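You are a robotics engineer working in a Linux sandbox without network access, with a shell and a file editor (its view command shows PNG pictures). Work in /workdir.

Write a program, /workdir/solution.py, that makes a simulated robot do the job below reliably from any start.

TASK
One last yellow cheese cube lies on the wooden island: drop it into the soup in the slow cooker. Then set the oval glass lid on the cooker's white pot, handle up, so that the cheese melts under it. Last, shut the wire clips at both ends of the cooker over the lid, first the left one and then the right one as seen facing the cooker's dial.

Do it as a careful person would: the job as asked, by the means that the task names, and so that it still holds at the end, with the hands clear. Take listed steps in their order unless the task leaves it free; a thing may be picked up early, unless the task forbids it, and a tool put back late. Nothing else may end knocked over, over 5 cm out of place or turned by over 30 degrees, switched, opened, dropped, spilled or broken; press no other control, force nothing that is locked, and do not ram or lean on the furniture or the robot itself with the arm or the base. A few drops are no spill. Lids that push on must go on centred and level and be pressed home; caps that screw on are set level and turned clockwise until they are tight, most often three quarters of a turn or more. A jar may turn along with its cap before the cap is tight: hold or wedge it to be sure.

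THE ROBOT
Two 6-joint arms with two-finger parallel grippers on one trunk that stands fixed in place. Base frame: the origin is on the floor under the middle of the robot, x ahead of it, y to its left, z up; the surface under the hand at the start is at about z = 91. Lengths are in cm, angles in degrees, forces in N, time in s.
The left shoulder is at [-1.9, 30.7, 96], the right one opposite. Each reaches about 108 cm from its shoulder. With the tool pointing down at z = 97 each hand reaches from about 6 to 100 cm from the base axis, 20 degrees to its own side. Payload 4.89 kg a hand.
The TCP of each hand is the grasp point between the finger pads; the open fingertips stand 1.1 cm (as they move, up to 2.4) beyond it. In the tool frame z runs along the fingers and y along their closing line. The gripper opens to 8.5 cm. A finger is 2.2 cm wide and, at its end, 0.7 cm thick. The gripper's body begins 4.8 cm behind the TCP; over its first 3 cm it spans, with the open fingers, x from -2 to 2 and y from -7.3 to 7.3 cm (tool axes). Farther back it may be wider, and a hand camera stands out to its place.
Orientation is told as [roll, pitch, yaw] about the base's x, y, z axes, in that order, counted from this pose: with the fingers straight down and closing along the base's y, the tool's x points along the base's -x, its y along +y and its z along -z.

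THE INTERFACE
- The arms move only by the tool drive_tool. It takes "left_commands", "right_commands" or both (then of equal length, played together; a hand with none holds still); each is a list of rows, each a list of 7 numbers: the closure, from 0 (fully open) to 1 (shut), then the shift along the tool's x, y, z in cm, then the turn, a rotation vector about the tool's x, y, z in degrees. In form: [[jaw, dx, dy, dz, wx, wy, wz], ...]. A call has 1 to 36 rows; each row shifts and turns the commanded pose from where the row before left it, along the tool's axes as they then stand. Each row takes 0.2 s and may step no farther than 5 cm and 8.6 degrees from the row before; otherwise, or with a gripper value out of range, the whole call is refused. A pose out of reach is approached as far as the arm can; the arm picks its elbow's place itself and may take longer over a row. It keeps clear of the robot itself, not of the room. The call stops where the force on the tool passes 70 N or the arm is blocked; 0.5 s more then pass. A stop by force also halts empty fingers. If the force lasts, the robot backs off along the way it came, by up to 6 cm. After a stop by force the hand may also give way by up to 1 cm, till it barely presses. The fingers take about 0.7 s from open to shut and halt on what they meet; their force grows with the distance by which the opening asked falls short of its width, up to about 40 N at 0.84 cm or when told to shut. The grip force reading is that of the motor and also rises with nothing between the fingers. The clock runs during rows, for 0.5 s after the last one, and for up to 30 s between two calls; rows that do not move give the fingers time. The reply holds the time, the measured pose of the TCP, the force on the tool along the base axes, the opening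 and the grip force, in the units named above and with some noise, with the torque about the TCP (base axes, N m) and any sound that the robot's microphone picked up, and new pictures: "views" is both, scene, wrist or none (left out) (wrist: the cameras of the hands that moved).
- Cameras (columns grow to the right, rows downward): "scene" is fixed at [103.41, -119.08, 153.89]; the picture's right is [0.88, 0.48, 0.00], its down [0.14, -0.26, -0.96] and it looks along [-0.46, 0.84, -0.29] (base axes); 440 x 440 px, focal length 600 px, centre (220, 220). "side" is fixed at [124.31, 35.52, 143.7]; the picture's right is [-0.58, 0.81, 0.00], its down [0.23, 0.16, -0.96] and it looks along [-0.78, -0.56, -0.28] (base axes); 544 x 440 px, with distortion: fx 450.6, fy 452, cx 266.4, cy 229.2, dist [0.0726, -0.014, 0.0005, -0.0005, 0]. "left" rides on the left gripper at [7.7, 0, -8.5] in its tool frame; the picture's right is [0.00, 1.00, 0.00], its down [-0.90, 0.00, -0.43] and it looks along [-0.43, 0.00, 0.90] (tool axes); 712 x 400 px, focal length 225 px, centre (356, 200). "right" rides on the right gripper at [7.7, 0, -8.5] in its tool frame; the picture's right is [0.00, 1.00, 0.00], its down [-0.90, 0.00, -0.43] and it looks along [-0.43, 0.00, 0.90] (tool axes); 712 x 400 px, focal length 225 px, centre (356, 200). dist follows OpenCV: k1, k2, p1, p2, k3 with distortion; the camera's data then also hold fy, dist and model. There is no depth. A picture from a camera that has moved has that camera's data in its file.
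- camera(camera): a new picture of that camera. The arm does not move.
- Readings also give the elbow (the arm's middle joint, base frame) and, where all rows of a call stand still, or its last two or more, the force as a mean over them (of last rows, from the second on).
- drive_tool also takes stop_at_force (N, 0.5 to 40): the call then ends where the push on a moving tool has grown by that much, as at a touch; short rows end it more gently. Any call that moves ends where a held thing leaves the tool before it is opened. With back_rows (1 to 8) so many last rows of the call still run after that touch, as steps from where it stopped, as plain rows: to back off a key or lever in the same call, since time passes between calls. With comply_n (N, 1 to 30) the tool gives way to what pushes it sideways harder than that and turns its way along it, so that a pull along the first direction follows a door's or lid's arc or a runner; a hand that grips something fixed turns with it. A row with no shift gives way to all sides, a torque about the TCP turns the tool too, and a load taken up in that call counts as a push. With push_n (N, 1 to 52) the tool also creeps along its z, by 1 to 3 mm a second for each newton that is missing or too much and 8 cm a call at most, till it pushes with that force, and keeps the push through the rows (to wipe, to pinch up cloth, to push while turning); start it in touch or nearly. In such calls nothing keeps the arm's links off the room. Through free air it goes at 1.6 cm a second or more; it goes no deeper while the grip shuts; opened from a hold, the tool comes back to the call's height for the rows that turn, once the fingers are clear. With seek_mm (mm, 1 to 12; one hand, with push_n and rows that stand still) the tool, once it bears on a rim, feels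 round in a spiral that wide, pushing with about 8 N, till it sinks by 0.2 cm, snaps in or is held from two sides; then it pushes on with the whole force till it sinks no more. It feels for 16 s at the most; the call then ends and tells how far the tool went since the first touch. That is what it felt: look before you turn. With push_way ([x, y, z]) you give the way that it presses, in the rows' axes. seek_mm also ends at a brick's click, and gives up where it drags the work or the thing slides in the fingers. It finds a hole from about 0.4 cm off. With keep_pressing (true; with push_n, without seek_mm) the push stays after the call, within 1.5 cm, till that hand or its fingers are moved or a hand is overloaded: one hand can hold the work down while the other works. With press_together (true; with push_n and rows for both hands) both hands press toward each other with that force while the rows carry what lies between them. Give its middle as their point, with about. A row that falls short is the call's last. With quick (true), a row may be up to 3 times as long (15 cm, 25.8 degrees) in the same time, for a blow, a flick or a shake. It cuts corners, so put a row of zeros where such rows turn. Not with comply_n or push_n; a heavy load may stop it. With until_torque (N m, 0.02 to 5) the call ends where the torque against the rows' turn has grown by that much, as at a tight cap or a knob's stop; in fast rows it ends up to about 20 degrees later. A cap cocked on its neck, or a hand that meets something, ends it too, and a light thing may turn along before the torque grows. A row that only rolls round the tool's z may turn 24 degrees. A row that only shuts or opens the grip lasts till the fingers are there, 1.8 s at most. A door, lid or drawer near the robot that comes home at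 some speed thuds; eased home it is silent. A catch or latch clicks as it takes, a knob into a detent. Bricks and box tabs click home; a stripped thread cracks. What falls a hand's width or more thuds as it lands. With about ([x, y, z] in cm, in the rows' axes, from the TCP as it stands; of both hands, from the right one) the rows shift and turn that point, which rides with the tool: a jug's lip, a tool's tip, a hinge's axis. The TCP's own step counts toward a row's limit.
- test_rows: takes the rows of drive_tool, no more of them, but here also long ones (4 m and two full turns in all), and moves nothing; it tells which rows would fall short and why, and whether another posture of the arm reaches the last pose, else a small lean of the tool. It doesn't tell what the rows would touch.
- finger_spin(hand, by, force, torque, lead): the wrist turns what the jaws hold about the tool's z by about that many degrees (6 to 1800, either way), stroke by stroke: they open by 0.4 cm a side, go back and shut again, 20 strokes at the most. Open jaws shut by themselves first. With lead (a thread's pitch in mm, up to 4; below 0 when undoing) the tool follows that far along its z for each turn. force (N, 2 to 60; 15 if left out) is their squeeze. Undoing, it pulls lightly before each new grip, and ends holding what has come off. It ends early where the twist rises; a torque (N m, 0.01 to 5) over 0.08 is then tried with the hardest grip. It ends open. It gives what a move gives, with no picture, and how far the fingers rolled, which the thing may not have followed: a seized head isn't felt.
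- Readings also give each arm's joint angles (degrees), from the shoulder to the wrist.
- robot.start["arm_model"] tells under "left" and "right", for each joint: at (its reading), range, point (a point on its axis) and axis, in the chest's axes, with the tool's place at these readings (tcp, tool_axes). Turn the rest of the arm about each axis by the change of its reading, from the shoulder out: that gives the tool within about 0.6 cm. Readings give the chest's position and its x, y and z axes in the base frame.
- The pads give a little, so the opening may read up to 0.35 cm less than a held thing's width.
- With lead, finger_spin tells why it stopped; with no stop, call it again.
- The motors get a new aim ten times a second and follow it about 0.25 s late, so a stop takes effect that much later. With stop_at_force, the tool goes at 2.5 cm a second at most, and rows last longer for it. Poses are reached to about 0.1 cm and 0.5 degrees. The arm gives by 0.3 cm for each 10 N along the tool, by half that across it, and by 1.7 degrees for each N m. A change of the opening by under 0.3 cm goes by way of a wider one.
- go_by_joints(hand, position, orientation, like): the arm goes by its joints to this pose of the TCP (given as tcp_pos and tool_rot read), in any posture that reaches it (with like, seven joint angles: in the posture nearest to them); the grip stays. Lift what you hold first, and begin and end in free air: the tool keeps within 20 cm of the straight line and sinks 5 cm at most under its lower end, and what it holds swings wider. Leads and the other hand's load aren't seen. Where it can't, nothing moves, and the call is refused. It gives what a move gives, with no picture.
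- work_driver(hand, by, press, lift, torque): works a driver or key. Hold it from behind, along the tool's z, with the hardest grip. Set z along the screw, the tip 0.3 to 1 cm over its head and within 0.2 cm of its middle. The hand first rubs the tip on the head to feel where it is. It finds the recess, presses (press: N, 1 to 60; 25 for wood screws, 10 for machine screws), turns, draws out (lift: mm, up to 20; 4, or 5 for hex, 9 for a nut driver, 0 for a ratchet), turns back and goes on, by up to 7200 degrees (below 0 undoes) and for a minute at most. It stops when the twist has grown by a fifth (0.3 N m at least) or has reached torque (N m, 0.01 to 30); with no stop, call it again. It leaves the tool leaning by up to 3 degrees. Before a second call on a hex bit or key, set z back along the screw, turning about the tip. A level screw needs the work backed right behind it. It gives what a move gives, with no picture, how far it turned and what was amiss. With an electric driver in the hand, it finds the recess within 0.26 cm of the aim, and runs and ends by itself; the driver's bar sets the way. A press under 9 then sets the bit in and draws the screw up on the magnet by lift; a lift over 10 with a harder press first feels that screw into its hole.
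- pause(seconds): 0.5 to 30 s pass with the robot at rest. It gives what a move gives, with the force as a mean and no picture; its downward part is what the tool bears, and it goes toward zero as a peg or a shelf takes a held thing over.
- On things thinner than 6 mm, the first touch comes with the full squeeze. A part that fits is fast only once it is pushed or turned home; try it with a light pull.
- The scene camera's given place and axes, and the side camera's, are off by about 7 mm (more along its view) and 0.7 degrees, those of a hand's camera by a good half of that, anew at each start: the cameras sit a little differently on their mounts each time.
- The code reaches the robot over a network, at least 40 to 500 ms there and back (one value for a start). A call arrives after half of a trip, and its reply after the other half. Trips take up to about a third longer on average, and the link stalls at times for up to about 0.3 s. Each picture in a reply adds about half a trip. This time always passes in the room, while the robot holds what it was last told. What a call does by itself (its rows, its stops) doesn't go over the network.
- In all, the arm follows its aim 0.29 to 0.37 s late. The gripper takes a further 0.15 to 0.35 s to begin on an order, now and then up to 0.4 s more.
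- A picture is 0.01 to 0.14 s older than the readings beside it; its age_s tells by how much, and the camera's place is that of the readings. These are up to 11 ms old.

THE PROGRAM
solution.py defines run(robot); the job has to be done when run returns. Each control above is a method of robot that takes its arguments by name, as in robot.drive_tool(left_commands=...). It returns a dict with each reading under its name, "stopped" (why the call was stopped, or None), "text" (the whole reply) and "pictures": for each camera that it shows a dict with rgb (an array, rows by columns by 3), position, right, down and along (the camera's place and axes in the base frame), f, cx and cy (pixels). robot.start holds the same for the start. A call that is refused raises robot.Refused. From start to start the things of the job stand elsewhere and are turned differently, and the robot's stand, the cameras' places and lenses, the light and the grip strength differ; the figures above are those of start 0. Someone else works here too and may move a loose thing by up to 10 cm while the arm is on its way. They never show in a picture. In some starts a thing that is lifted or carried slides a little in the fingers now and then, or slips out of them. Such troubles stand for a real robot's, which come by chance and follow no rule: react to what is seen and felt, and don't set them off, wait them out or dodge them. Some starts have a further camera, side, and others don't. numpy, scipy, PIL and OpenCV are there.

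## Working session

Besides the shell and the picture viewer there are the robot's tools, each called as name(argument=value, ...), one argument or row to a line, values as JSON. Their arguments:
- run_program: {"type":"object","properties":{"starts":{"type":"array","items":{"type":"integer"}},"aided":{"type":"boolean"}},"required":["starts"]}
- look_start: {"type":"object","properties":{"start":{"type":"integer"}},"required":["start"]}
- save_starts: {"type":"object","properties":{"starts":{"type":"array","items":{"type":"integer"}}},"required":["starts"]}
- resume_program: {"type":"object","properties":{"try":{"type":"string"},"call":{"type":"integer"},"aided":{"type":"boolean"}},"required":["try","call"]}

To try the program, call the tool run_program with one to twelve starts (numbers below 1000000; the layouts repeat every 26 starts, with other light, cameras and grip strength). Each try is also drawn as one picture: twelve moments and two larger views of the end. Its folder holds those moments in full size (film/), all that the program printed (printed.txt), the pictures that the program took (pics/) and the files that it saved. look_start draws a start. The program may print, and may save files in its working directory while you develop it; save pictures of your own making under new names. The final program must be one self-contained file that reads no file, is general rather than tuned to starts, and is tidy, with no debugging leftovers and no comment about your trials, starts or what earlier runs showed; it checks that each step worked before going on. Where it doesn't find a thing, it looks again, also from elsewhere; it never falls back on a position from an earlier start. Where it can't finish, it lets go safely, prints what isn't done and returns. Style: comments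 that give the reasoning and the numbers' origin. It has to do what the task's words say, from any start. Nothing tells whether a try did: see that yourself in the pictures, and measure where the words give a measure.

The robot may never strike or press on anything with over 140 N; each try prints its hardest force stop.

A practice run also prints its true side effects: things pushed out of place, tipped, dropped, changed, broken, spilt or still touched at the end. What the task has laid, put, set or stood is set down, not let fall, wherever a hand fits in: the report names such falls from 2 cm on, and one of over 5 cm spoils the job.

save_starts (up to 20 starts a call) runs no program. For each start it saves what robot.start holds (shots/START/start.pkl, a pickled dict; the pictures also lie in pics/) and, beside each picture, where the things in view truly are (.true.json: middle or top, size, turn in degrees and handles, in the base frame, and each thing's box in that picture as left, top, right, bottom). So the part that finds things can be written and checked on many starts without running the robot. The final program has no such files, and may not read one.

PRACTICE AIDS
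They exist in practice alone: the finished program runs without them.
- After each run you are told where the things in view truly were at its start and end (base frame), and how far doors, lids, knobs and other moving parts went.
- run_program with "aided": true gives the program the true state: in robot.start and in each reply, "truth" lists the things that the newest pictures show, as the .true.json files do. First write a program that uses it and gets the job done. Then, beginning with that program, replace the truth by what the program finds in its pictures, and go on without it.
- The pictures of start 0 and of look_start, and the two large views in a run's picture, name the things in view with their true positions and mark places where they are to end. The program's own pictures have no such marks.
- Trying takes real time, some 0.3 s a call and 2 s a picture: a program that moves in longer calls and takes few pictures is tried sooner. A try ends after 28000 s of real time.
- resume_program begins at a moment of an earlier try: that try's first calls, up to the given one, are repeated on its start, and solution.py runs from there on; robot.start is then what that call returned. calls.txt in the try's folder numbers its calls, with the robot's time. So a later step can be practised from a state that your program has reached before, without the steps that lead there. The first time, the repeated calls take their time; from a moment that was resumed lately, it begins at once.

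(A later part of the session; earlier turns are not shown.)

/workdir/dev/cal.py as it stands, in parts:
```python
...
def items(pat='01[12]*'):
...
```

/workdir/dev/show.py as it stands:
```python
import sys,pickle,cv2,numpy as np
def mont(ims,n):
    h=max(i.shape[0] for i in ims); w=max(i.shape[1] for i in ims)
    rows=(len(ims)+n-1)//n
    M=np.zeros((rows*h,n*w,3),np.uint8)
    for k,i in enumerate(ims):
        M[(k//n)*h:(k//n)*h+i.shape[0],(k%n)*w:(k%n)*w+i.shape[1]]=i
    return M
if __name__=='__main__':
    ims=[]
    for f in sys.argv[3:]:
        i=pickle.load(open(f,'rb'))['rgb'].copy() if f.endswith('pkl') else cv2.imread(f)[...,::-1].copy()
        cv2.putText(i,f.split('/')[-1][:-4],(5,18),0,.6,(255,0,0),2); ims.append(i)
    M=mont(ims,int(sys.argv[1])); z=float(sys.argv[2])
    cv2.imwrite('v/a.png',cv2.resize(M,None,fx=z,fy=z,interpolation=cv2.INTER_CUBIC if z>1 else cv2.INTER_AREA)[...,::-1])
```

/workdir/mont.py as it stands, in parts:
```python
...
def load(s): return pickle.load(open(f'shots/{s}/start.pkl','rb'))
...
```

```bash
cd /workdir; cat src/d_plan.py dev/x1.py dev/r1.py
```

```text
# ------------------------------------------------------------------ planning
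def best_of(options):
    """The option with the best (margin, cost): 2 cm to spare are plenty."""
    safe = [option for option in options if option[0] >= 0]
    return max(safe, key=lambda option: min(option[0], 2.0) - option[1], default=None)


def cube_grasps(cube):
    """(cost, tool pose) for pinching the cube by two opposite faces."""
    for quarter, tilt in itertools.product(range(4), (0, -12, 12, -24, 24)):
        azimuth = cube.yaw + 90 * quarter
        axes = tool_axes(pointing(azimuth, tilt), heading(azimuth + 90))
        # The pads' lowest corner stays 0.3 cm over what the cube lies on.
        low = FINGER_TIP * np.cos(np.radians(tilt)) + PAD_WIDTH / 2 * np.sin(np.radians(abs(tilt)))
        tcp = cube.p - axes[:, 2] * (FINGER_TIP - 0.9)
        tcp[2] = cube.p[2] - CUBE_HEIGHT / 2 + 0.3 + low
        yield abs(tilt) / 20, Pose(tcp, axes)


def drop_poses(arm, spot):
    """(cost, tool pose) for letting the cube go just under the pot's rim."""
    azimuth = np.degrees(np.arctan2(*(spot - arm.base)[1::-1]))
    for tilt, rise, roll in itertools.product(range(0, 61, 10), (0, 1, 2, 3),
                                              (0, -25, 25, -155, 155)):
        # The closing line stays nearly level, or the cube might lie on a pad.
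        axes = tool_axes(pointing(azimuth, tilt), heading(azimuth + 90)) @ turn(UP, roll)
        yield (tilt / 60 + rise / 2 + abs(roll) / 200,
               Pose(spot + UP * rise, axes).backed(FINGER_TIP - 0.7))


BAR_OPENING = 3.2        # leaves 0.85 cm on either side of the bar


def bar_grasps():
    """(cost, tool pose in the lid's frame) for pinching the handle's bar.

    The bar is round, so the fingers may come from any side.  Leaning them
    away from the robot is what lets the arm reach a far cooker.
    """
    half = BAR_OPENING / 2
    corners = np.array([[x * wide, y * (half + thick), z] for x in (-1, 1) for y in (-1, 1)
                        for wide, thick, z in ((1.1, 0.65, FINGER_TIP), (0.6, 1.25, 1.75))])
    leans = [(90, 0)] + list(itertools.product(range(45, 136, 15), range(10, 58, 5)))
    for (azimuth, tilt), way in itertools.product(leans, (1, -1)):
        along = pointing(azimuth, tilt)
        axes = tool_axes(along, way * np.cross(along, [1, 0, 0]))
        # As deep between the pads as leaves the fingers 0.7 cm over the glass.
        excess = (corners @ -axes[2]).max() - (BAR_OVER_GLASS - 0.7)
        shallow = max(0.0, excess / -along[2])
        if shallow < 1.3:
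            yield (tilt / 30 + abs(along[0]) * 1.5,
                   Pose(UP * BAR_HEIGHT, axes).backed(shallow))


CARRY, HOVER = 6.0, 2.4  # the lid's foot over the seat: past the open clips (4.5), over the rim


def lid_ways(lid, goal):
    """(cost, poses) for the lid's level ways from where it is to just over a goal."""
    over = goal.shifted(UP * HOVER)
    if np.linalg.norm((lid.p - goal.p)[:2]) > 10:
        # High enough first, then turning on the way in from the dial's side.
        start = Pose.level(*lid.p[:2], max(lid.p[2], goal.p[2] + CARRY), lid.yaw)
        end = Pose(goal.out([0, -12, CARRY - 1]), goal.R)
    else:
        # On the spot.  Turned, it has to pass over clips or over utensils.
        rise = HOVER + 1 if abs(wrap(goal.yaw - lid.yaw)) < 15 else CARRY + 1
        start = Pose.level(*lid.p[:2], max(lid.p[2], goal.p[2] + rise), lid.yaw)
        end = goal.shifted(UP * rise)
    shortest = wrap(goal.yaw - lid.yaw)
    for twist in (0, -360 * np.sign(shortest)):
        yield (abs(shortest + twist) / 200,
               line(lid, start, 3) + line(start, end, 3, twist) + line(end, over, 3))


def clip_frame(pot, side):
    """Origin on the hinge, x outwards, y away from the dial, z up."""
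    outward = np.sign(HINGE[side][0])
    return Pose(pot.out(HINGE[side]), pot.R * [outward, 1, 1])


def clip_stroke(pot, side, tilt, inward, flip):
    """Tool poses that lift a clip from below and lay it against its stop.

    The shut fingers serve as a rod, nearly along the hinge.  Pushing square
    to the lever from underneath can't jam, as a push from outside would at
    the open angle.  The rod crosses the thumb plate's near edge at the TCP.
    """
    frame = clip_frame(pot, side)
    along = frame.R @ pointing(90 + inward, tilt)
    outward = frame.R @ heading(inward)
    axes = tool_axes(along, np.cross(along, flip * outward))

    def rod(angle):
        # From the plate's end, 1.3 cm clear of the cooker's handle, to its middle.
        radius = np.interp(angle, (0, 60), (4.7, 3.9))
        behind = CLIP_BACK + np.interp(angle, (45, 90), (1.35, PAD_WIDTH / 2))
        c, s = np.cos(np.radians(angle)), np.sin(np.radians(angle))
        return Pose(frame.out([radius * c + behind * s, -1.55, radius * s - behind * c]), axes)

    return [rod(angle) for angle in np.arange(0, CLIP_SHUT + 1, 7.5)]


import pickle
class X:
    def __init__(s,robot):
        s.robot=robot; s.state=dict(robot.start); s.arms=[Arm(robot,h,s.state) for h in('left','right')]; s.T={}; s.n=0; s.note(robot.start); s.log=[]
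    def note(s,r):
        for t in r.get('truth') or []: s.T[t['name']]=t
    def th(s,n,z=None):
        t=s.T[n]; return Pose.level(*t['centre'][:2],t['centre'][2] if z is None else z,t['yaw'])
    @property
    def pot(s): return s.th('stoneware crock',111.8)
    @property
    def lid(s): return s.th('glass lid',s.T['glass lid']['foot_top_z'][0])
    @property
    def cube(s): return s.th('cheese cube')
    def look(s,a,tag):
        r=s.robot.camera(camera=a.name); s.state.update(r); s.note(r)
        s.log.append(dict(r['pictures'][a.name],tag=tag,hand=a.name,tcp=a.pose.p,R=a.pose.R,gap=a.gap,T=dict(s.T),seen=[t['name'] for t in r['truth']]))
        pickle.dump(s.log,open('log.pkl','wb'))
    def room(s,a,cols,parked=True):
        o=s.arms[a is s.arms[0]]; _,_,c,r=o.posture([o.parking if parked else o.pose]); return Room(cols,s.pot.p[0]-52,(c[0],r))
    def cols(s): return cooker_columns(s.pot)+lid_columns(s.lid)
    def travel(s,a,g):
        m,path=a.route(a.pose,g,s.room(a,s.cols(),False))
        if m<-1.2: raise Trouble('no route %.1f'%m)
        st=a.follow(path); s.say(a,'travel m%.1f n%d'%(m,len(path)),g,st)
    def say(s,a,tag,g=None,st=None):
        ex=[e for e in s.state['text'].split('\n') if not e.startswith(('left_','right_','chest','clock','left joints','right joints'))]
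        print('%5.1f'%s.state['clock'],a.name[0],tag,'' if g is None else f'err {(a.pose.p-g.p).round(2)} {angle_between(a.pose.R,g.R):.1f}','F',a.force,'M',a.moment,'gap',a.gap,' | '.join(e[:12]+'..'+e[25:60] if e.startswith('stopped') else e[:80] for e in ex))
    def use(s,a):
        o=s.arms[a is s.arms[0]]
        if np.linalg.norm(o.pose.p-o.parking.p)>3: s.travel(o,o.parking)
    def survey(s):
        for a in s.arms:
            s.log.append(dict(s.robot.start['pictures'][a.name],tag='start',hand=a.name,tcp=a.pose.p,R=a.pose.R,gap=a.gap,T=dict(s.T),seen=[]))
        for a in s.arms:
            a.move(Pose([52,a.pose.p[1],140],tool_axes(pointing(0,32),[0,1,0]))); s.look(a,'survey')
    def view(s,a,target,dist,tag,zen=35,az0=None):
        R=s.room(a,s.cols(),False); o=[]
        for z,az,roll in itertools.product((20,35,45,55),range(-120,121,20),(0,45,-45,90,-90,135,-135,165,-165)):
            axes=tool_axes(pointing(az,z),heading(az+90))@turn(UP,roll)@turn([0,1,0],8)
            p=Pose(target-dist*pointing(az,z)-axes@CAMERA_AT,axes)
            c=abs(z-zen)/20+angle_between(a.pose.R,axes)/200+np.linalg.norm(p.p-a.pose.p)/80+(0 if az0 is None else abs(wrap(az-az0))/40)
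            o.append((c,p))
        o.sort(key=lambda t:t[0])
        for c,p in o:
            if a.margin([p],R,a.gap)<2: continue
            m,path=a.route(a.pose,p,R)
            if m>=min(1,a.margin([a.pose],R,a.gap)-.3):
                a.follow(path); s.look(a,tag); print('view',tag,round(c,2),round(m,1),p.p.round(),p.R[:,2].round(2)); return True
        print('NO VIEW',tag)
    def cheese(s):
        for a in s.arms: s.view(a,s.pot.p,40,'potview',35,-35*a.side)
        o=[]
        for a in s.arms:
            R=s.room(a,s.cols())
            d=best_of((a.margin([p,p.shifted(UP*4).backed(6)],R),c,p) for c,p in drop_poses(a,s.pot.out([-3.5,3,-.6])))
            if d: o+=[(min(d[0],a.margin([g,g.backed(12)],R)),c+d[1],a,g,d[2]) for c,g in cube_grasps(s.cube)]
        _,_,a,g,d=best_of(o); s.use(a); a.grip(4.5)
        for k in range(5):
            if k:
                a.grip(4.5); a.move(a.pose.backed(8)); s.look(a,'cubeagain')
                g=best_of((a.margin([g,g.backed(12)],s.room(a,s.cols())),c+angle_between(a.pose.R,g.R)/200,g) for c,g in cube_grasps(s.cube))[2]
            c0=s.cube; moved=False
            for dd in (12,4,0):
                if dd==12: s.travel(a,g.backed(12))
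                else: a.move(g.backed(dd),2 if dd else 1,stop_at_force=6)
                s.look(a,f'cube{dd}')
                if np.linalg.norm(c0.p-s.cube.p)>.3: print('CUBE MOVED',dd,c0.p,s.cube.p,c0.yaw,s.cube.yaw); moved=True; break
            if moved: continue
            a.grip(1.15); s.say(a,'grip')
            st=a.move(g.backed(12)); a.rest(); s.say(a,'up'); s.look(a,'cubeheld')
            if a.gap<1.4: print('CUBE SLIP'); continue
            break
        s.travel(a,d.shifted(UP*4).backed(6)); s.look(a,'overpot'); a.move(d,2); s.say(a,'drop',d); s.look(a,'low'); a.grip(4); s.say(a,'open')
        a.move(d.shifted(UP*4).backed(6)); s.look(a,'dropped'); print('cube',s.cube.p)
    def plan_lid(s,goal,arms):
        o=[]; lid=s.lid
        for a in arms:
            R=s.room(a,cooker_columns(s.pot))
            ways=list(lid_ways(lid,goal))
            for c,g in bar_grasps():
                if a.margin([goal.shifted(UP*HOVER)@g],R)<0: continue
                for tw,w in ways:
                    o.append((a.margin([(lid@g).backed(14),lid@g]+[p@g for p in w]+[goal@g,(goal@g).backed(8)],R),c+tw,a,g,w))
        return best_of(o)
    def lidjob(s,goal,off=(0,0,0),arms=None):
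        b=s.plan_lid(goal,arms or s.arms)
        if b is None:
            print('TWO STAGE'); s.lidjob(s.lid@Pose.level(0,0,0,179.9)); b=s.plan_lid(goal,s.arms)
        m,_,a,g,w=b; print('lid plan',m,a.name,g.tilt,g.p); s.use(a)
        for k in range(5):
            a.grip(BAR_OPENING)
            if k: a.move(a.pose.backed(8)); s.look(a,'lidagain'); m,_,a,g,w=s.plan_lid(goal,[a])
            l0=s.lid; moved=False
            for d in (14,5,0):
                if d==14: s.travel(a,(l0@g).backed(14))
                else: a.move((l0@g).backed(d),2 if d else 1,stop_at_force=6)
                s.look(a,f'lid{d}open')
                if np.linalg.norm(l0.p-s.lid.p)>.3: print('LID MOVED',d,l0.p,s.lid.p,l0.yaw,s.lid.yaw); moved=True; break
            if moved: continue
            a.settle(l0@g); a.grip(0); a.rest(); s.say(a,'grip'); s.look(a,'lid0')
            a.follow([p@g for p in w[:3]]); a.rest(); s.say(a,'lift'); s.look(a,'lifted'); print(lidstr(s))
            if a.gap<1: print('SLIP'); continue
            a.follow([p@g for p in w[3:]]); a.rest(); s.say(a,'over',w[-1]@g); s.look(a,'over'); print(lidstr(s))
            if a.gap<1: raise Trouble('late slip')
            ob=s.arms[a is s.arms[0]]; s.view(ob,s.lid.out([0,0,1]),40,'observe',40,-70*ob.side)
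            break
        for o in (off if isinstance(off,list) else [off]):
            tgt=goal@Pose.level(o[0],o[1],0,o[2]); a.move(tgt.shifted(UP*HOVER)@g); a.settle(tgt.shifted(UP*HOVER)@g); a.rest(); F0,M0=a.force,a.moment
            st=a.move(tgt.shifted(-UP*.6)@g,.25,stop_at_force=5); s.say(a,f'set {o}',tgt@g); a.rest(); print('   dF',(a.force-F0).round(1),'dM',(a.moment-M0).round(2),'z',round(a.pose.p[2]-(tgt@g).p[2],2)); s.look(a,'set'); s.look(ob,'obset'); print('   ',lidstr(s))
        a.grip(BAR_OPENING); s.say(a,'open'); s.look(a,'released'); a.move(a.pose.backed(5),2); a.move(a.pose.backed(9)); s.look(a,'lidon'); s.look(ob,'oblidon'); print(lidstr(s))
    def clip(s,side,steps=False):
        o=[]; pot=s.pot
        for a in s.arms:
            R=s.room(a,cooker_columns(pot,False)+lid_columns(pot))
            for tilt,inw,flip in itertools.product((55,65,75),(0,10,20),(1,-1)):
                k=clip_stroke(pot,side,tilt,inw,flip)
                o.append((a.margin([k[0].backed(8)]+k,R),abs(tilt-65)/20+inw/15+(flip<0)+.5*(a.name!=side),a,k))
        m,_,a,k=best_of(o); s.use(a); a.grip(0); out=clip_frame(pot,side).R[:,0]
        s.travel(a,k[0].backed(9).shifted(out*1)); s.look(a,'clipopen'+side)
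        a.move(k[0],2); s.say(a,'under',k[0])
        if steps:
            for p in k[1:]:
                a.move(p); s.look(a,'clipstep'); s.say(a,'step %s'%s.T[side+' lid clip']['now'])
        else: a.follow(k[1:-1]); s.say(a,'arc',k[-2])
        a.move(k[-1].shifted(-out*.8),.25,stop_at_force=8); s.say(a,'push',k[-1])
        a.move(a.pose.shifted(out*2.5)); a.move(a.pose.backed(7).shifted(UP*3)); s.look(a,'clipshut'+side); print(side,s.T[side+' lid clip']['now'],lidstr(s))

def lidstr(s):
    t=s.T['glass lid']; return f"lid-pot {s.pot.into(t['centre']).round(2)} yaw {t['yaw']} tilt {t['tilt']} foot {t['foot_top_z']} pot {s.pot.p[:2]}"
def run(robot):
    x=X(robot); x.survey(); x.cheese(); x.lidjob(x.pot)
    for side in ('left','right'):
        x.clip(side)
        a=min(x.arms,key=lambda a:np.linalg.norm(a.pose.p-x.pot.p))
        x.view(a,x.pot.out(HINGE[side]+[0,0,3]),24,'clipview'+side,45,-14)
        x.view(a,x.pot.p,42,'potend'+side,30,-14)
    for a in x.arms: x.travel(a,a.parking)
```

```bash
cd /workdir; cat dev/lib.py dev/t4.py dev/t5.py dev/showtag.py dev/t3.py; ls; ls runs | tail -30; ls dev
```

```text
import pickle,sys,glob,copy
sys.path.insert(0,'dev')
from show import mont
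for f in ('a_head','b_arm','c_shapes','c_sight','d_plan'): exec(open(f'src/{f}.py').read())
NOB=(np.zeros((0,3)),np.zeros(0))
def logs(pat): 
    for d in sorted(glob.glob('runs/'+pat)):
        try: yield d[5:],pickle.load(open(d+'/log.pkl','rb'))
        except FileNotFoundError: pass
def tpot(p): t=p['T']['stoneware crock']; return Pose.level(*t['centre'][:2],111.8,t['yaw'])
def tlid(p): t=p['T']['glass lid']; return Pose.level(*t['centre'][:2],t['centre'][2]-3.75,t['yaw'])
def tcube(p): t=p['T']['cheese cube']; return Pose.level(*t['centre'],t['yaw'])
def pic(p,balls=NOB): return Picture(p,p['hand'],p['gap'],balls)
def save(I,n='a'): cv2.imwrite(f'v/{n}.png',np.clip(I,0,255).astype(np.uint8)[...,::-1])
def rect(P,cam,frame,ra,rb,s=30,grid=1,gain=1,a=(1,0,0),b=(0,1,0),o=(0,0,0)):
    A,B=np.meshgrid(np.arange(ra[0],ra[1],1/s),np.arange(rb[1],rb[0],-1/s))
    uv=P.project(cam.into(frame.out(np.array(o)+A[...,None]*np.array(a)+B[...,None]*np.array(b)))).astype(np.float32)
    I=np.clip(cv2.remap(P.rgb,uv[...,0],uv[...,1],cv2.INTER_CUBIC)*gain,0,255).astype(np.uint8)
    if grid:
      for x in range(int(np.ceil(ra[0])),int(ra[1])+1):
        for y in range(int(np.ceil(rb[0])),int(rb[1])+1):
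            cv2.circle(I,(int((x-ra[0])*s),int((rb[1]-y)*s)),1 if x%5 or y%5 else 2,(255,0,0) if x%5 or y%5 else (0,255,0),-1)
        if s>25 or x%2==0: cv2.putText(I,str(x),(int((x-ra[0])*s)-6,12),0,.4,(255,255,0),1)
      for y in range(int(np.ceil(rb[0])),int(rb[1])+1): cv2.putText(I,str(y),(0,int((rb[1]-y)*s)+4),0,.4,(255,255,0),1)
    return I
exec(open('dev/lib.py').read())
import time
class R: pass
r=R(); r.start=pickle.load(open('shots/0/start.pkl','rb')); arms={h:Arm(r,h,dict(r.start)) for h in('left','right')}
def balls(q):
    pose=Pose(q['tcp'],q['R']); _,_,c,rr=arms[q['hand']].posture([pose]); g=q['gap']/2
    f=pose.out([[0,s*(g+o),z] for s in(-1,1) for o,z in((.4,.8),(1.6,-2.5))]); return np.vstack([c[0],f]),np.r_[rr,1.6,2.2,1.6,2.2]
def es(b,name,t):
    d=b.poses[name]; e=d.p-t.p; y=wrap(d.yaw-t.yaw) if name!='cube' else (d.yaw-t.yaw+45)%90-45
    return f"{name}[{e[0]:+.2f} {e[1]:+.2f} {e[2]:+.2f} {y:+.1f}"+(f" t{d.tilt:.1f}" if d.tilt>.3 else '')+f" q{b.quality:.2f} e{b.evidence:.0f}]"
for n,L in logs(sys.argv[1]):
    print('==',n); B=Belief(); first=[pic(p) for p in L[:4]]; T={'pot':tpot,'lid':tlid,'cube':tcube}
    b=B.searched('pot',first); print('  rough',es(b,'pot',tpot(L[3])) if b else 'NONE')
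    first=[pic(p) for p in L[:6]]
    for name in T:
        b=B.searched(name,first); print('  search',es(b,name,T[name](L[3])) if b else name+' NONE',end=''); B=b or B
    print(); last=None; held=None
    for i,p in enumerate(L[4:],4):
        t=p['tag']; P=pic(p,balls(last) if t.startswith('ob') else NOB)
        if not t.startswith('ob'): last=p
        if t in('potview','overpot'): continue
        names={'potview':['pot'],'cube12':['cube'],'cube4':['cube'],'cube0':['cube'],'overpot':['pot'],'lid14open':['lid'],'lid5open':['lid'],'lid0open':['lid'],'lidagain':['lid'],'lid0':['lid'],'lifted':['lid'],'over':['lid'],'observe':['lid','pot'],'set':['lid'],'obset':['lid','pot'],'oblidon':['lid','pot'],'lidon':['lid'],'potendleft':['lid','pot']}.get(t,[])
        tool=Pose(p['tcp'],p['R'])
        if t=='lid0': held=tool.inverse()@B.poses['lid']
        if t in('lid0','lifted','over','set'):
            if p['gap']<1: print('   slipped'); B=B.supposing('lid',tlid(p),B.STANDING); continue
            B=B.supposing('lid',tool@held,B.LOOSE)
        if t=='lidon': B=B.supposing('lid',B.poses['lid'],B.LOOSE)
        o=''
        if t in('over','set','lidon'): own=P; continue
        for name in names:
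            b=B.fitted(name,[P]+([own] if t.startswith('ob') and name=='lid' else [])); o+=' '+es(b,name,T[name](p))
            if b.quality>.55: B=b
            else:
                o+=' REJ'
                if t in('lid14open','lid5open','lid0open','lidagain','cube12','cube4','cube0'):
                    b=B.searched(name,[P]); o+=' search '+(es(b,name,T[name](p)) if b else 'NONE'); B=b or B
        if t in('observe','obset','oblidon'):
            e=(B.poses['lid'].p-B.poses['pot'].p)-(tlid(p).p-tpot(p).p); o+=f"  REL {e.round(2)} true tilt {p['T']['glass lid']['tilt']}"
        if t in('observe','obset'): held=Pose(last['tcp'],last['R']).inverse()@B.poses['lid']
        if o and (len(sys.argv)<3 or t.startswith('ob') or 'REJ' in o): print(f'   {t:10s}',p['hand'][0],o)
exec(open('dev/lib.py').read())
def draw(B,name,P,z=2.5,reach=.3):
    shape,thing,cam=SHAPES[name],B.poses[name],B.camera(P); o=shape.wires.outline(thing.into(cam.p)); seen=B.shows(P,thing.out(o[0]),name)
    uv=P.project(cam.into(thing.out(o[0][seen]))); hits=B.compare(name,P,reach)[3]
    if len(uv)==0: return np.zeros((10,10,3),np.uint8)
    lo=np.maximum(uv.min(0).astype(int)-10,0); hi=uv.max(0).astype(int)+10
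    if z<0: z=-z/max(hi-lo)
    I=cv2.resize(P.rgb[lo[1]:hi[1],lo[0]:hi[0]],None,fx=z,fy=z,interpolation=cv2.INTER_CUBIC).clip(0,255).astype(np.uint8)
    for a,h in zip(uv,hits): cv2.circle(I,tuple(((a-lo+.5)*z).astype(int).tolist()),1,(0,255,0) if h else (255,0,0),-1)
    return I
if __name__=='__main__':
  ims=[]
  for n,L in logs('012_start13'):
    first=[pic(p) for p in L[:4]]; B=Belief()
    for c in list(B.candidates('pot',first))[:1]:
        for tw in(0,180):
            b=B.supposing('pot',c@Pose.level(0,0,0,tw),B.STANDING).fitted('pot',first); print(c.p,c.yaw,tw,b.poses['pot'].p,b.poses['pot'].yaw,b.quality,b.evidence)
            ims+=[draw(b,'pot',P,-380) for P in first]
  save(mont(ims,4))
import sys,pickle,cv2,numpy as np,glob
sys.path.insert(0,'dev')
from show import mont
# usage: showtag.py out ncols zoom crop(x0,x1,y0,y1) run:tag ...
out,n,z,crop=sys.argv[1],int(sys.argv[2]),float(sys.argv[3]),[int(v) for v in sys.argv[4].split(',')]
ims=[]
for a in sys.argv[5:]:
    r,t=a.split(':'); 
    for d in sorted(glob.glob('runs/'+r)):
        L=pickle.load(open(d+'/log.pkl','rb'))
        for tt in t.split(','):
          for p in [p for p in L if p['tag']==tt][-2 if tt in('survey','potview','start') else -1:]:
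            i=cv2.resize(p['rgb'][crop[2]:crop[3],crop[0]:crop[1]],None,fx=z,fy=z,interpolation=cv2.INTER_CUBIC); cv2.putText(i,f"{d[5:]} {p['tag']} {p['hand']}",(5,20),0,.6,(255,0,0),2); ims.append(i)
cv2.imwrite(f'v/{out}.png',mont(ims,n)[...,::-1])
exec(open('dev/lib.py').read())
import json,time
def fit_str(b,name,t): 
    d=b.poses[name]; return f"({np.linalg.norm((d.p-t.p)[:2]):.1f} {wrap(d.yaw-t.yaw) if name!='cube' else (d.yaw-t.yaw+45)%90-45:+.0f} q{b.quality:.2f} s{b.support:.0f})"
ks=[int(a) for a in sys.argv[1:]] or sorted(int(d.split('/')[1]) for d in glob.glob('shots/*'))
for k in ks:
    s=pickle.load(open(f'shots/{k}/start.pkl','rb')); T={}
    for f in glob.glob(f'shots/{k}/pics/*.true.json'):
        j=json.load(open(f)); 
        for t in (j if isinstance(j,list) else j.get('things',j.get('truth'))): T[t['name']]=t
    p={'T':T}; pics=[Picture(s['pictures'][h],h,8.5,NOB) for h in('left','right')]
    B=Belief().supposing('pot',tpot(p),Belief.STANDING)
    for name,t in(('lid',tlid(p)),('cube',tcube(p))):
        t0=time.time(); b=B.searched(name,pics); fits=B.fits; del B.fits
        print(k,name,'%.1fs'%(time.time()-t0),'NONE' if b is None else fit_str(b,name,t),'|',' '.join(fit_str(f,name,t) for f in (fits if name=='lid' else [max(fits[i:i+4],key=lambda f:f.quality) for i in range(0,len(fits),4)])))
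        if b: B=b
dev
m2.py
mont.py
pics
runs
shots
solution.py
src
start0
summ.py
v
003_start0
004_start0
005_start0
006_start1
007_start1
008_start1
009_start1
010_start3
011_start10
011_start11
011_start22
011_start24
011_start6
011_start8
012_start13
012_start2
012_start24
012_start33
012_start41
012_start6
base.py
cal.pkl
cal.py
chk.py
dbg1.py
e1.py
e2.py
e3.py
feas.py
lib.py
r1.py
r2.py
reach.py
rect.py
show.py
showlog.py
showtag.py
t.py
t1.py
t2.py
t3.py
t4.py
t5.py
t6.py
x1.py
```

```bash
cd /workdir; cat runs/012_start33/printed.txt | cut -c1-260; ls runs/012_start33; python3 - <<'E'
import pickle
L=pickle.load(open('runs/012_start33/log.pkl','rb'))
for k,v in L[-1]['T'].items(): print(k,v)
E
```

```text
view potview 0.67 7.0 [ 71.  16. 137.] [ 0.35 -0.47 -0.81]
view potview 0.68 7.0 [ 71. -16. 137.] [ 0.35  0.47 -0.81]
 15.0 r travel m3.6 n16 err [-0.05 -0.01 -0.05] 0.2 F [ 0.3  0.  -0.5] M [0. 0. 0.] gap 8.54 
 21.6 l travel m7.0 n21 err [-0.07 -0.18  0.05] 0.3 F [-0.9  0.3 -0.7] M [ 0.   -0.01  0.03] gap 4.53 
 30.6 l grip  F [ 0.   0.5 -0.4] M [-0.03  0.    0.02] gap 1.85 
 33.3 l up  F [-0.4 -0.1  0.5] M [ 0.01  0.03 -0.02] gap 1.79 
 37.9 l travel m3.9 n18 err [-0.26  0.2   0.13] 0.4 F [0.1 0.5 0.1] M [ 0.01 -0.04  0.03] gap 1.79 
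 39.9 l drop err [ 0.13 -0.01  0.01] 0.4 F [-0.1  0.6  0.2] M [ 0.01 -0.01 -0.01] gap 1.79 
 41.7 l open  F [-0.2  0.2 -0.9] M [-0.02 -0.01 -0.03] gap 3.98 
cube [ 84.4   2.5 100.1]
lid plan 2.8159653095474226 left 25.000000000000004 [-1.37258904e-17 -2.24160801e-01  6.98071439e+00]
 49.1 l travel m2.6 n15 err [-0.06  0.05  0.03] 0.2 F [-0.3 -0.6  0.5] M [ 0.02  0.   -0.01] gap 3.19 
 59.4 l grip  F [-1.5  0.6  0.2] M [-0.1  -0.01 -0.03] gap 1.44 
 62.1 l lift  F [-0.6  0.2 -9.1] M [ 0.01 -0.01  0.02] gap 1.44 
lid-pot [  2.52 -42.76  -8.2 ] yaw -85.0 tilt 0 foot [99.9, 107.4] pot [80.  0.]
 68.9 l over err [-0.02  0.24  0.26] 0.5 F [ 0.3 -0.4 -8.8] M [ 0.02  0.01 -0.01] gap 1.47 
lid-pot [-0.24  0.15  6.1 ] yaw -103.0 tilt 0 foot [114.0, 121.7] pot [80.  0.]
view observe 1.65 2.3 [ 72. -15. 141.] [ 0.3   0.52 -0.8 ]
 79.8 l set (0, 0, 0) err [-0.12 -0.    0.3 ] 0.4 F [-1.7 -0.9 -6.2] M [-0.09 -0.21 -0.01] gap 1.47 stopped in r..and): the force on the tool changed
   dF [ 0.5 -0.6  1.8] dM [-0.06 -0.28  0.  ] z 0.31
    lid-pot [-0.02  0.1   3.7 ] yaw -103.0 tilt 0 foot [111.8, 119.3] pot [80.  0.]
 82.7 l open  F [0.  0.1 0.4] M [-0.01 -0.01 -0.02] gap 3.2 
lid-pot [-0.02  0.1   3.7 ] yaw -103.0 tilt 0 foot [111.8, 119.3] pot [80.  0.]
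 90.4 r travel m2.2 n17 err [-0.11 -0.04 -0.02] 0.0 F [-0.3  1.2  0.2] M [ 0.   -0.03  0.02] gap 8.54 
 98.2 l travel m1.2 n27 err [ 0.06  0.04 -0.03] 0.4 F [ 0.4 -0.3 -0.1] M [-0.01 -0.02  0.  ] gap 0.0 
100.2 l under err [0.05 0.06 0.05] 0.1 F [ 1.1 -0.1  0.7] M [-0.01 -0.01  0.  ] gap 0.0 
103.2 l arc err [-0.04 -0.08 -0.06] 0.2 F [ 1.1 -0.2 -0.1] M [-0.01  0.01  0.  ] gap 0.0 heard: click
104.8 l push err [ 0.03  0.21 -0.19] 0.3 F [-0.1  1.2  0.1] M [-0.04  0.   -0.01] gap 0.0 stopped in r..nd): the force on the tool changed 
left 90.0 lid-pot [-0.02  0.1   3.7 ] yaw -103.0 tilt 0 foot [111.8, 119.3] pot [80.  0.]
view clipviewleft 0.39 1.9 [ 72.  16. 124.] [ 0.71 -0.11 -0.7 ]
view potendleft 0.76 7.1 [ 60.   0. 138.] [ 0.58 -0.06 -0.81]
116.6 l travel m3.5 n17 err [ 0.15  0.07 -0.18] 0.5 F [0.8 0.6 0.3] M [-0.03 -0.02  0.  ] gap 0.0 
122.6 r travel m3.2 n17 err [ 0.08 -0.05 -0.1 ] 0.1 F [0.6 0.6 0. ] M [ 0.    0.   -0.07] gap 0.0 
124.6 r under err [-0.02  0.16  0.15] 0.2 F [-0.3  0.4  0.7] M [ 0.01  0.   -0.02] gap 0.0 
127.6 r arc err [-0.11 -0.03 -0.07] 0.4 F [-0.6  0.9  0. ] M [-0.02 -0.04 -0.01] gap 0.0 heard: click
129.2 r push err [-0.11 -0.22 -0.24] 0.3 F [-0.4 -1.4  0.9] M [-0.04  0.01  0.  ] gap 0.0 stopped in r..and): the force on the tool changed
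right 90.0 lid-pot [-0.02  0.1   3.7 ] yaw -103.0 tilt 0 foot [111.8, 119.3] pot [80.  0.]
view clipviewright 0.43 2.3 [ 67.  -8. 124.] [ 0.61 -0.37 -0.7 ]
view potendright 1.16 6.5 [ 58.   5. 136.] [ 0.65 -0.1  -0.75]
138.9 l travel m3.5 n3 err [0.04 0.03 0.04] 0.5 F [ 0.  -0.2 -0.8] M [-0.01  0.01  0.01] gap 0.0 
143.7 r travel m3.6 n20 err [-0.11  0.04 -0.09] 0.2 F [ 0.8 -0.1  0.2] M [-0.03  0.    0.  ] gap 0.0 
calls.txt
film
film.png
log.pkl
pics
printed.txt
solution.py
cheese cube {'name': 'cheese cube', 'centre': [84.4, 2.5, 100.1], 'size': [1.9, 1.8, 1.6], 'yaw': 65.0, 'tilt': 90, 'foot_top_z': [99.2, 101.1]}
stoneware crock {'name': 'stoneware crock', 'centre': [80.0, 0.0, 105.5], 'size': [35.6, 28.1, 14.3], 'yaw': -104.0, 'tilt': 0, 'foot_top_z': [98.4, 112.7], 'handles': [[84.2, 16.9, 111.9], [75.8, -16.9, 111.9]]}
glass lid {'name': 'glass lid', 'centre': [80.1, 0.0, 115.5], 'size': [30.7, 24.7, 7.5], 'yaw': -103.0, 'tilt': 0, 'foot_top_z': [111.8, 119.3], 'handles': [[80.1, 0.0, 118.3]]}
crock rim {'name': 'crock rim', 'top': [80.0, 0.0, 111.8], 'size': [2.4, 2.4], 'yaw': -104.0}
left lid clip {'name': 'left lid clip', 'centre': [84.1, 18.4, 113.8], 'handles': [[84.1, 18.7, 114.3]], 'moves': 'turns', 'axis': [0.97, -0.24, 0.0], 'pivot': [84.0, 18.3, 110.3], 'now': 90.0, 'shut_open': [90.0, 16.0]}
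right lid clip {'name': 'right lid clip', 'centre': [74.5, -18.1, 113.8], 'handles': [[74.4, -18.4, 114.3]], 'moves': 'turns', 'axis': [-0.97, 0.24, 0.0], 'pivot': [74.5, -18.0, 110.3], 'now': 90.0, 'shut_open': [90.0, 16.0]}
beef crumble {'name': 'beef crumble', 'centre': [70.3, -5.6, 109.3], 'size': [1.3, 1.2, 1.7], 'yaw': -104.0, 'tilt': 1, 'foot_top_z': [108.5, 110.2]}
potato chunk {'name': 'potato chunk', 'centre': [73.3, 4.8, 109.7], 'size': [3.9, 2.8, 2.4], 'yaw': -104.0, 'tilt': 0, 'foot_top_z': [108.5, 110.9]}
carrot piece {'name': 'carrot piece', 'centre': [75.4, -8.2, 109.6], 'size': [1.6, 1.7, 2.2], 'yaw': -104.0, 'tilt': 0, 'foot_top_z': [108.5, 110.7]}
melting cheese piece {'name': 'melting cheese piece', 'centre': [71.7, 6.0, 109.4], 'size': [1.5, 0.8, 1.9], 'yaw': -104.0, 'tilt': 0, 'foot_top_z': [108.5, 110.4]}
celery piece {'name': 'celery piece', 'centre': [71.4, 2.9, 109.4], 'size': [1.5, 1.1, 1.7], 'yaw': -104.0, 'tilt': 0, 'foot_top_z': [108.5, 110.2]}
heat dial {'name': 'heat dial', 'centre': [66.5, 3.3, 98.3], 'handles': [[65.8, 3.5, 98.3]], 'moves': 'turns', 'axis': [0.97, -0.24, 0.0], 'pivot': [67.8, 3.0, 98.3], 'now': 60.0, 'shut_open': [0.0, 180.0]}
beef chunk {'name': 'beef chunk', 'centre': [71.3, -0.9, 104.3], 'size': [3.5, 2.9, 3.3], 'yaw': -104.0, 'tilt': 0, 'foot_top_z': [102.6, 105.9]}
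wooden spoon {'name': 'wooden spoon', 'centre': [75.5, 24.3, 91.6], 'size': [32.9, 6.8, 1.2], 'yaw': -6.0, 'tilt': 0, 'foot_top_z': [91.0, 92.3]}
```

View /workdir/start0/pics/000_scene.png

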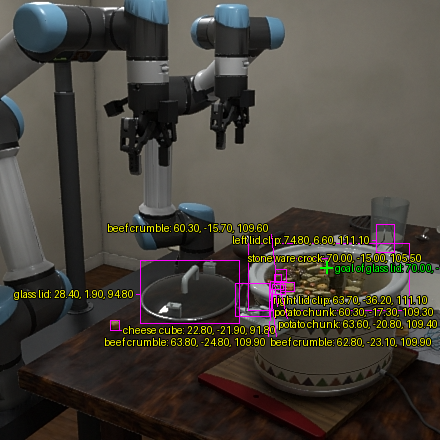

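```bash
cd /workdir; python3 dev/showtag.py a 2 1 0,712,0,400 012_start33:potview,overpot,low,dropped,cubeheld; python3 dev/showtag.py b 3 0.8 0,712,0,400 '012_start*:dropped' '011_start*:dropped'
```

```text
(no output)
```

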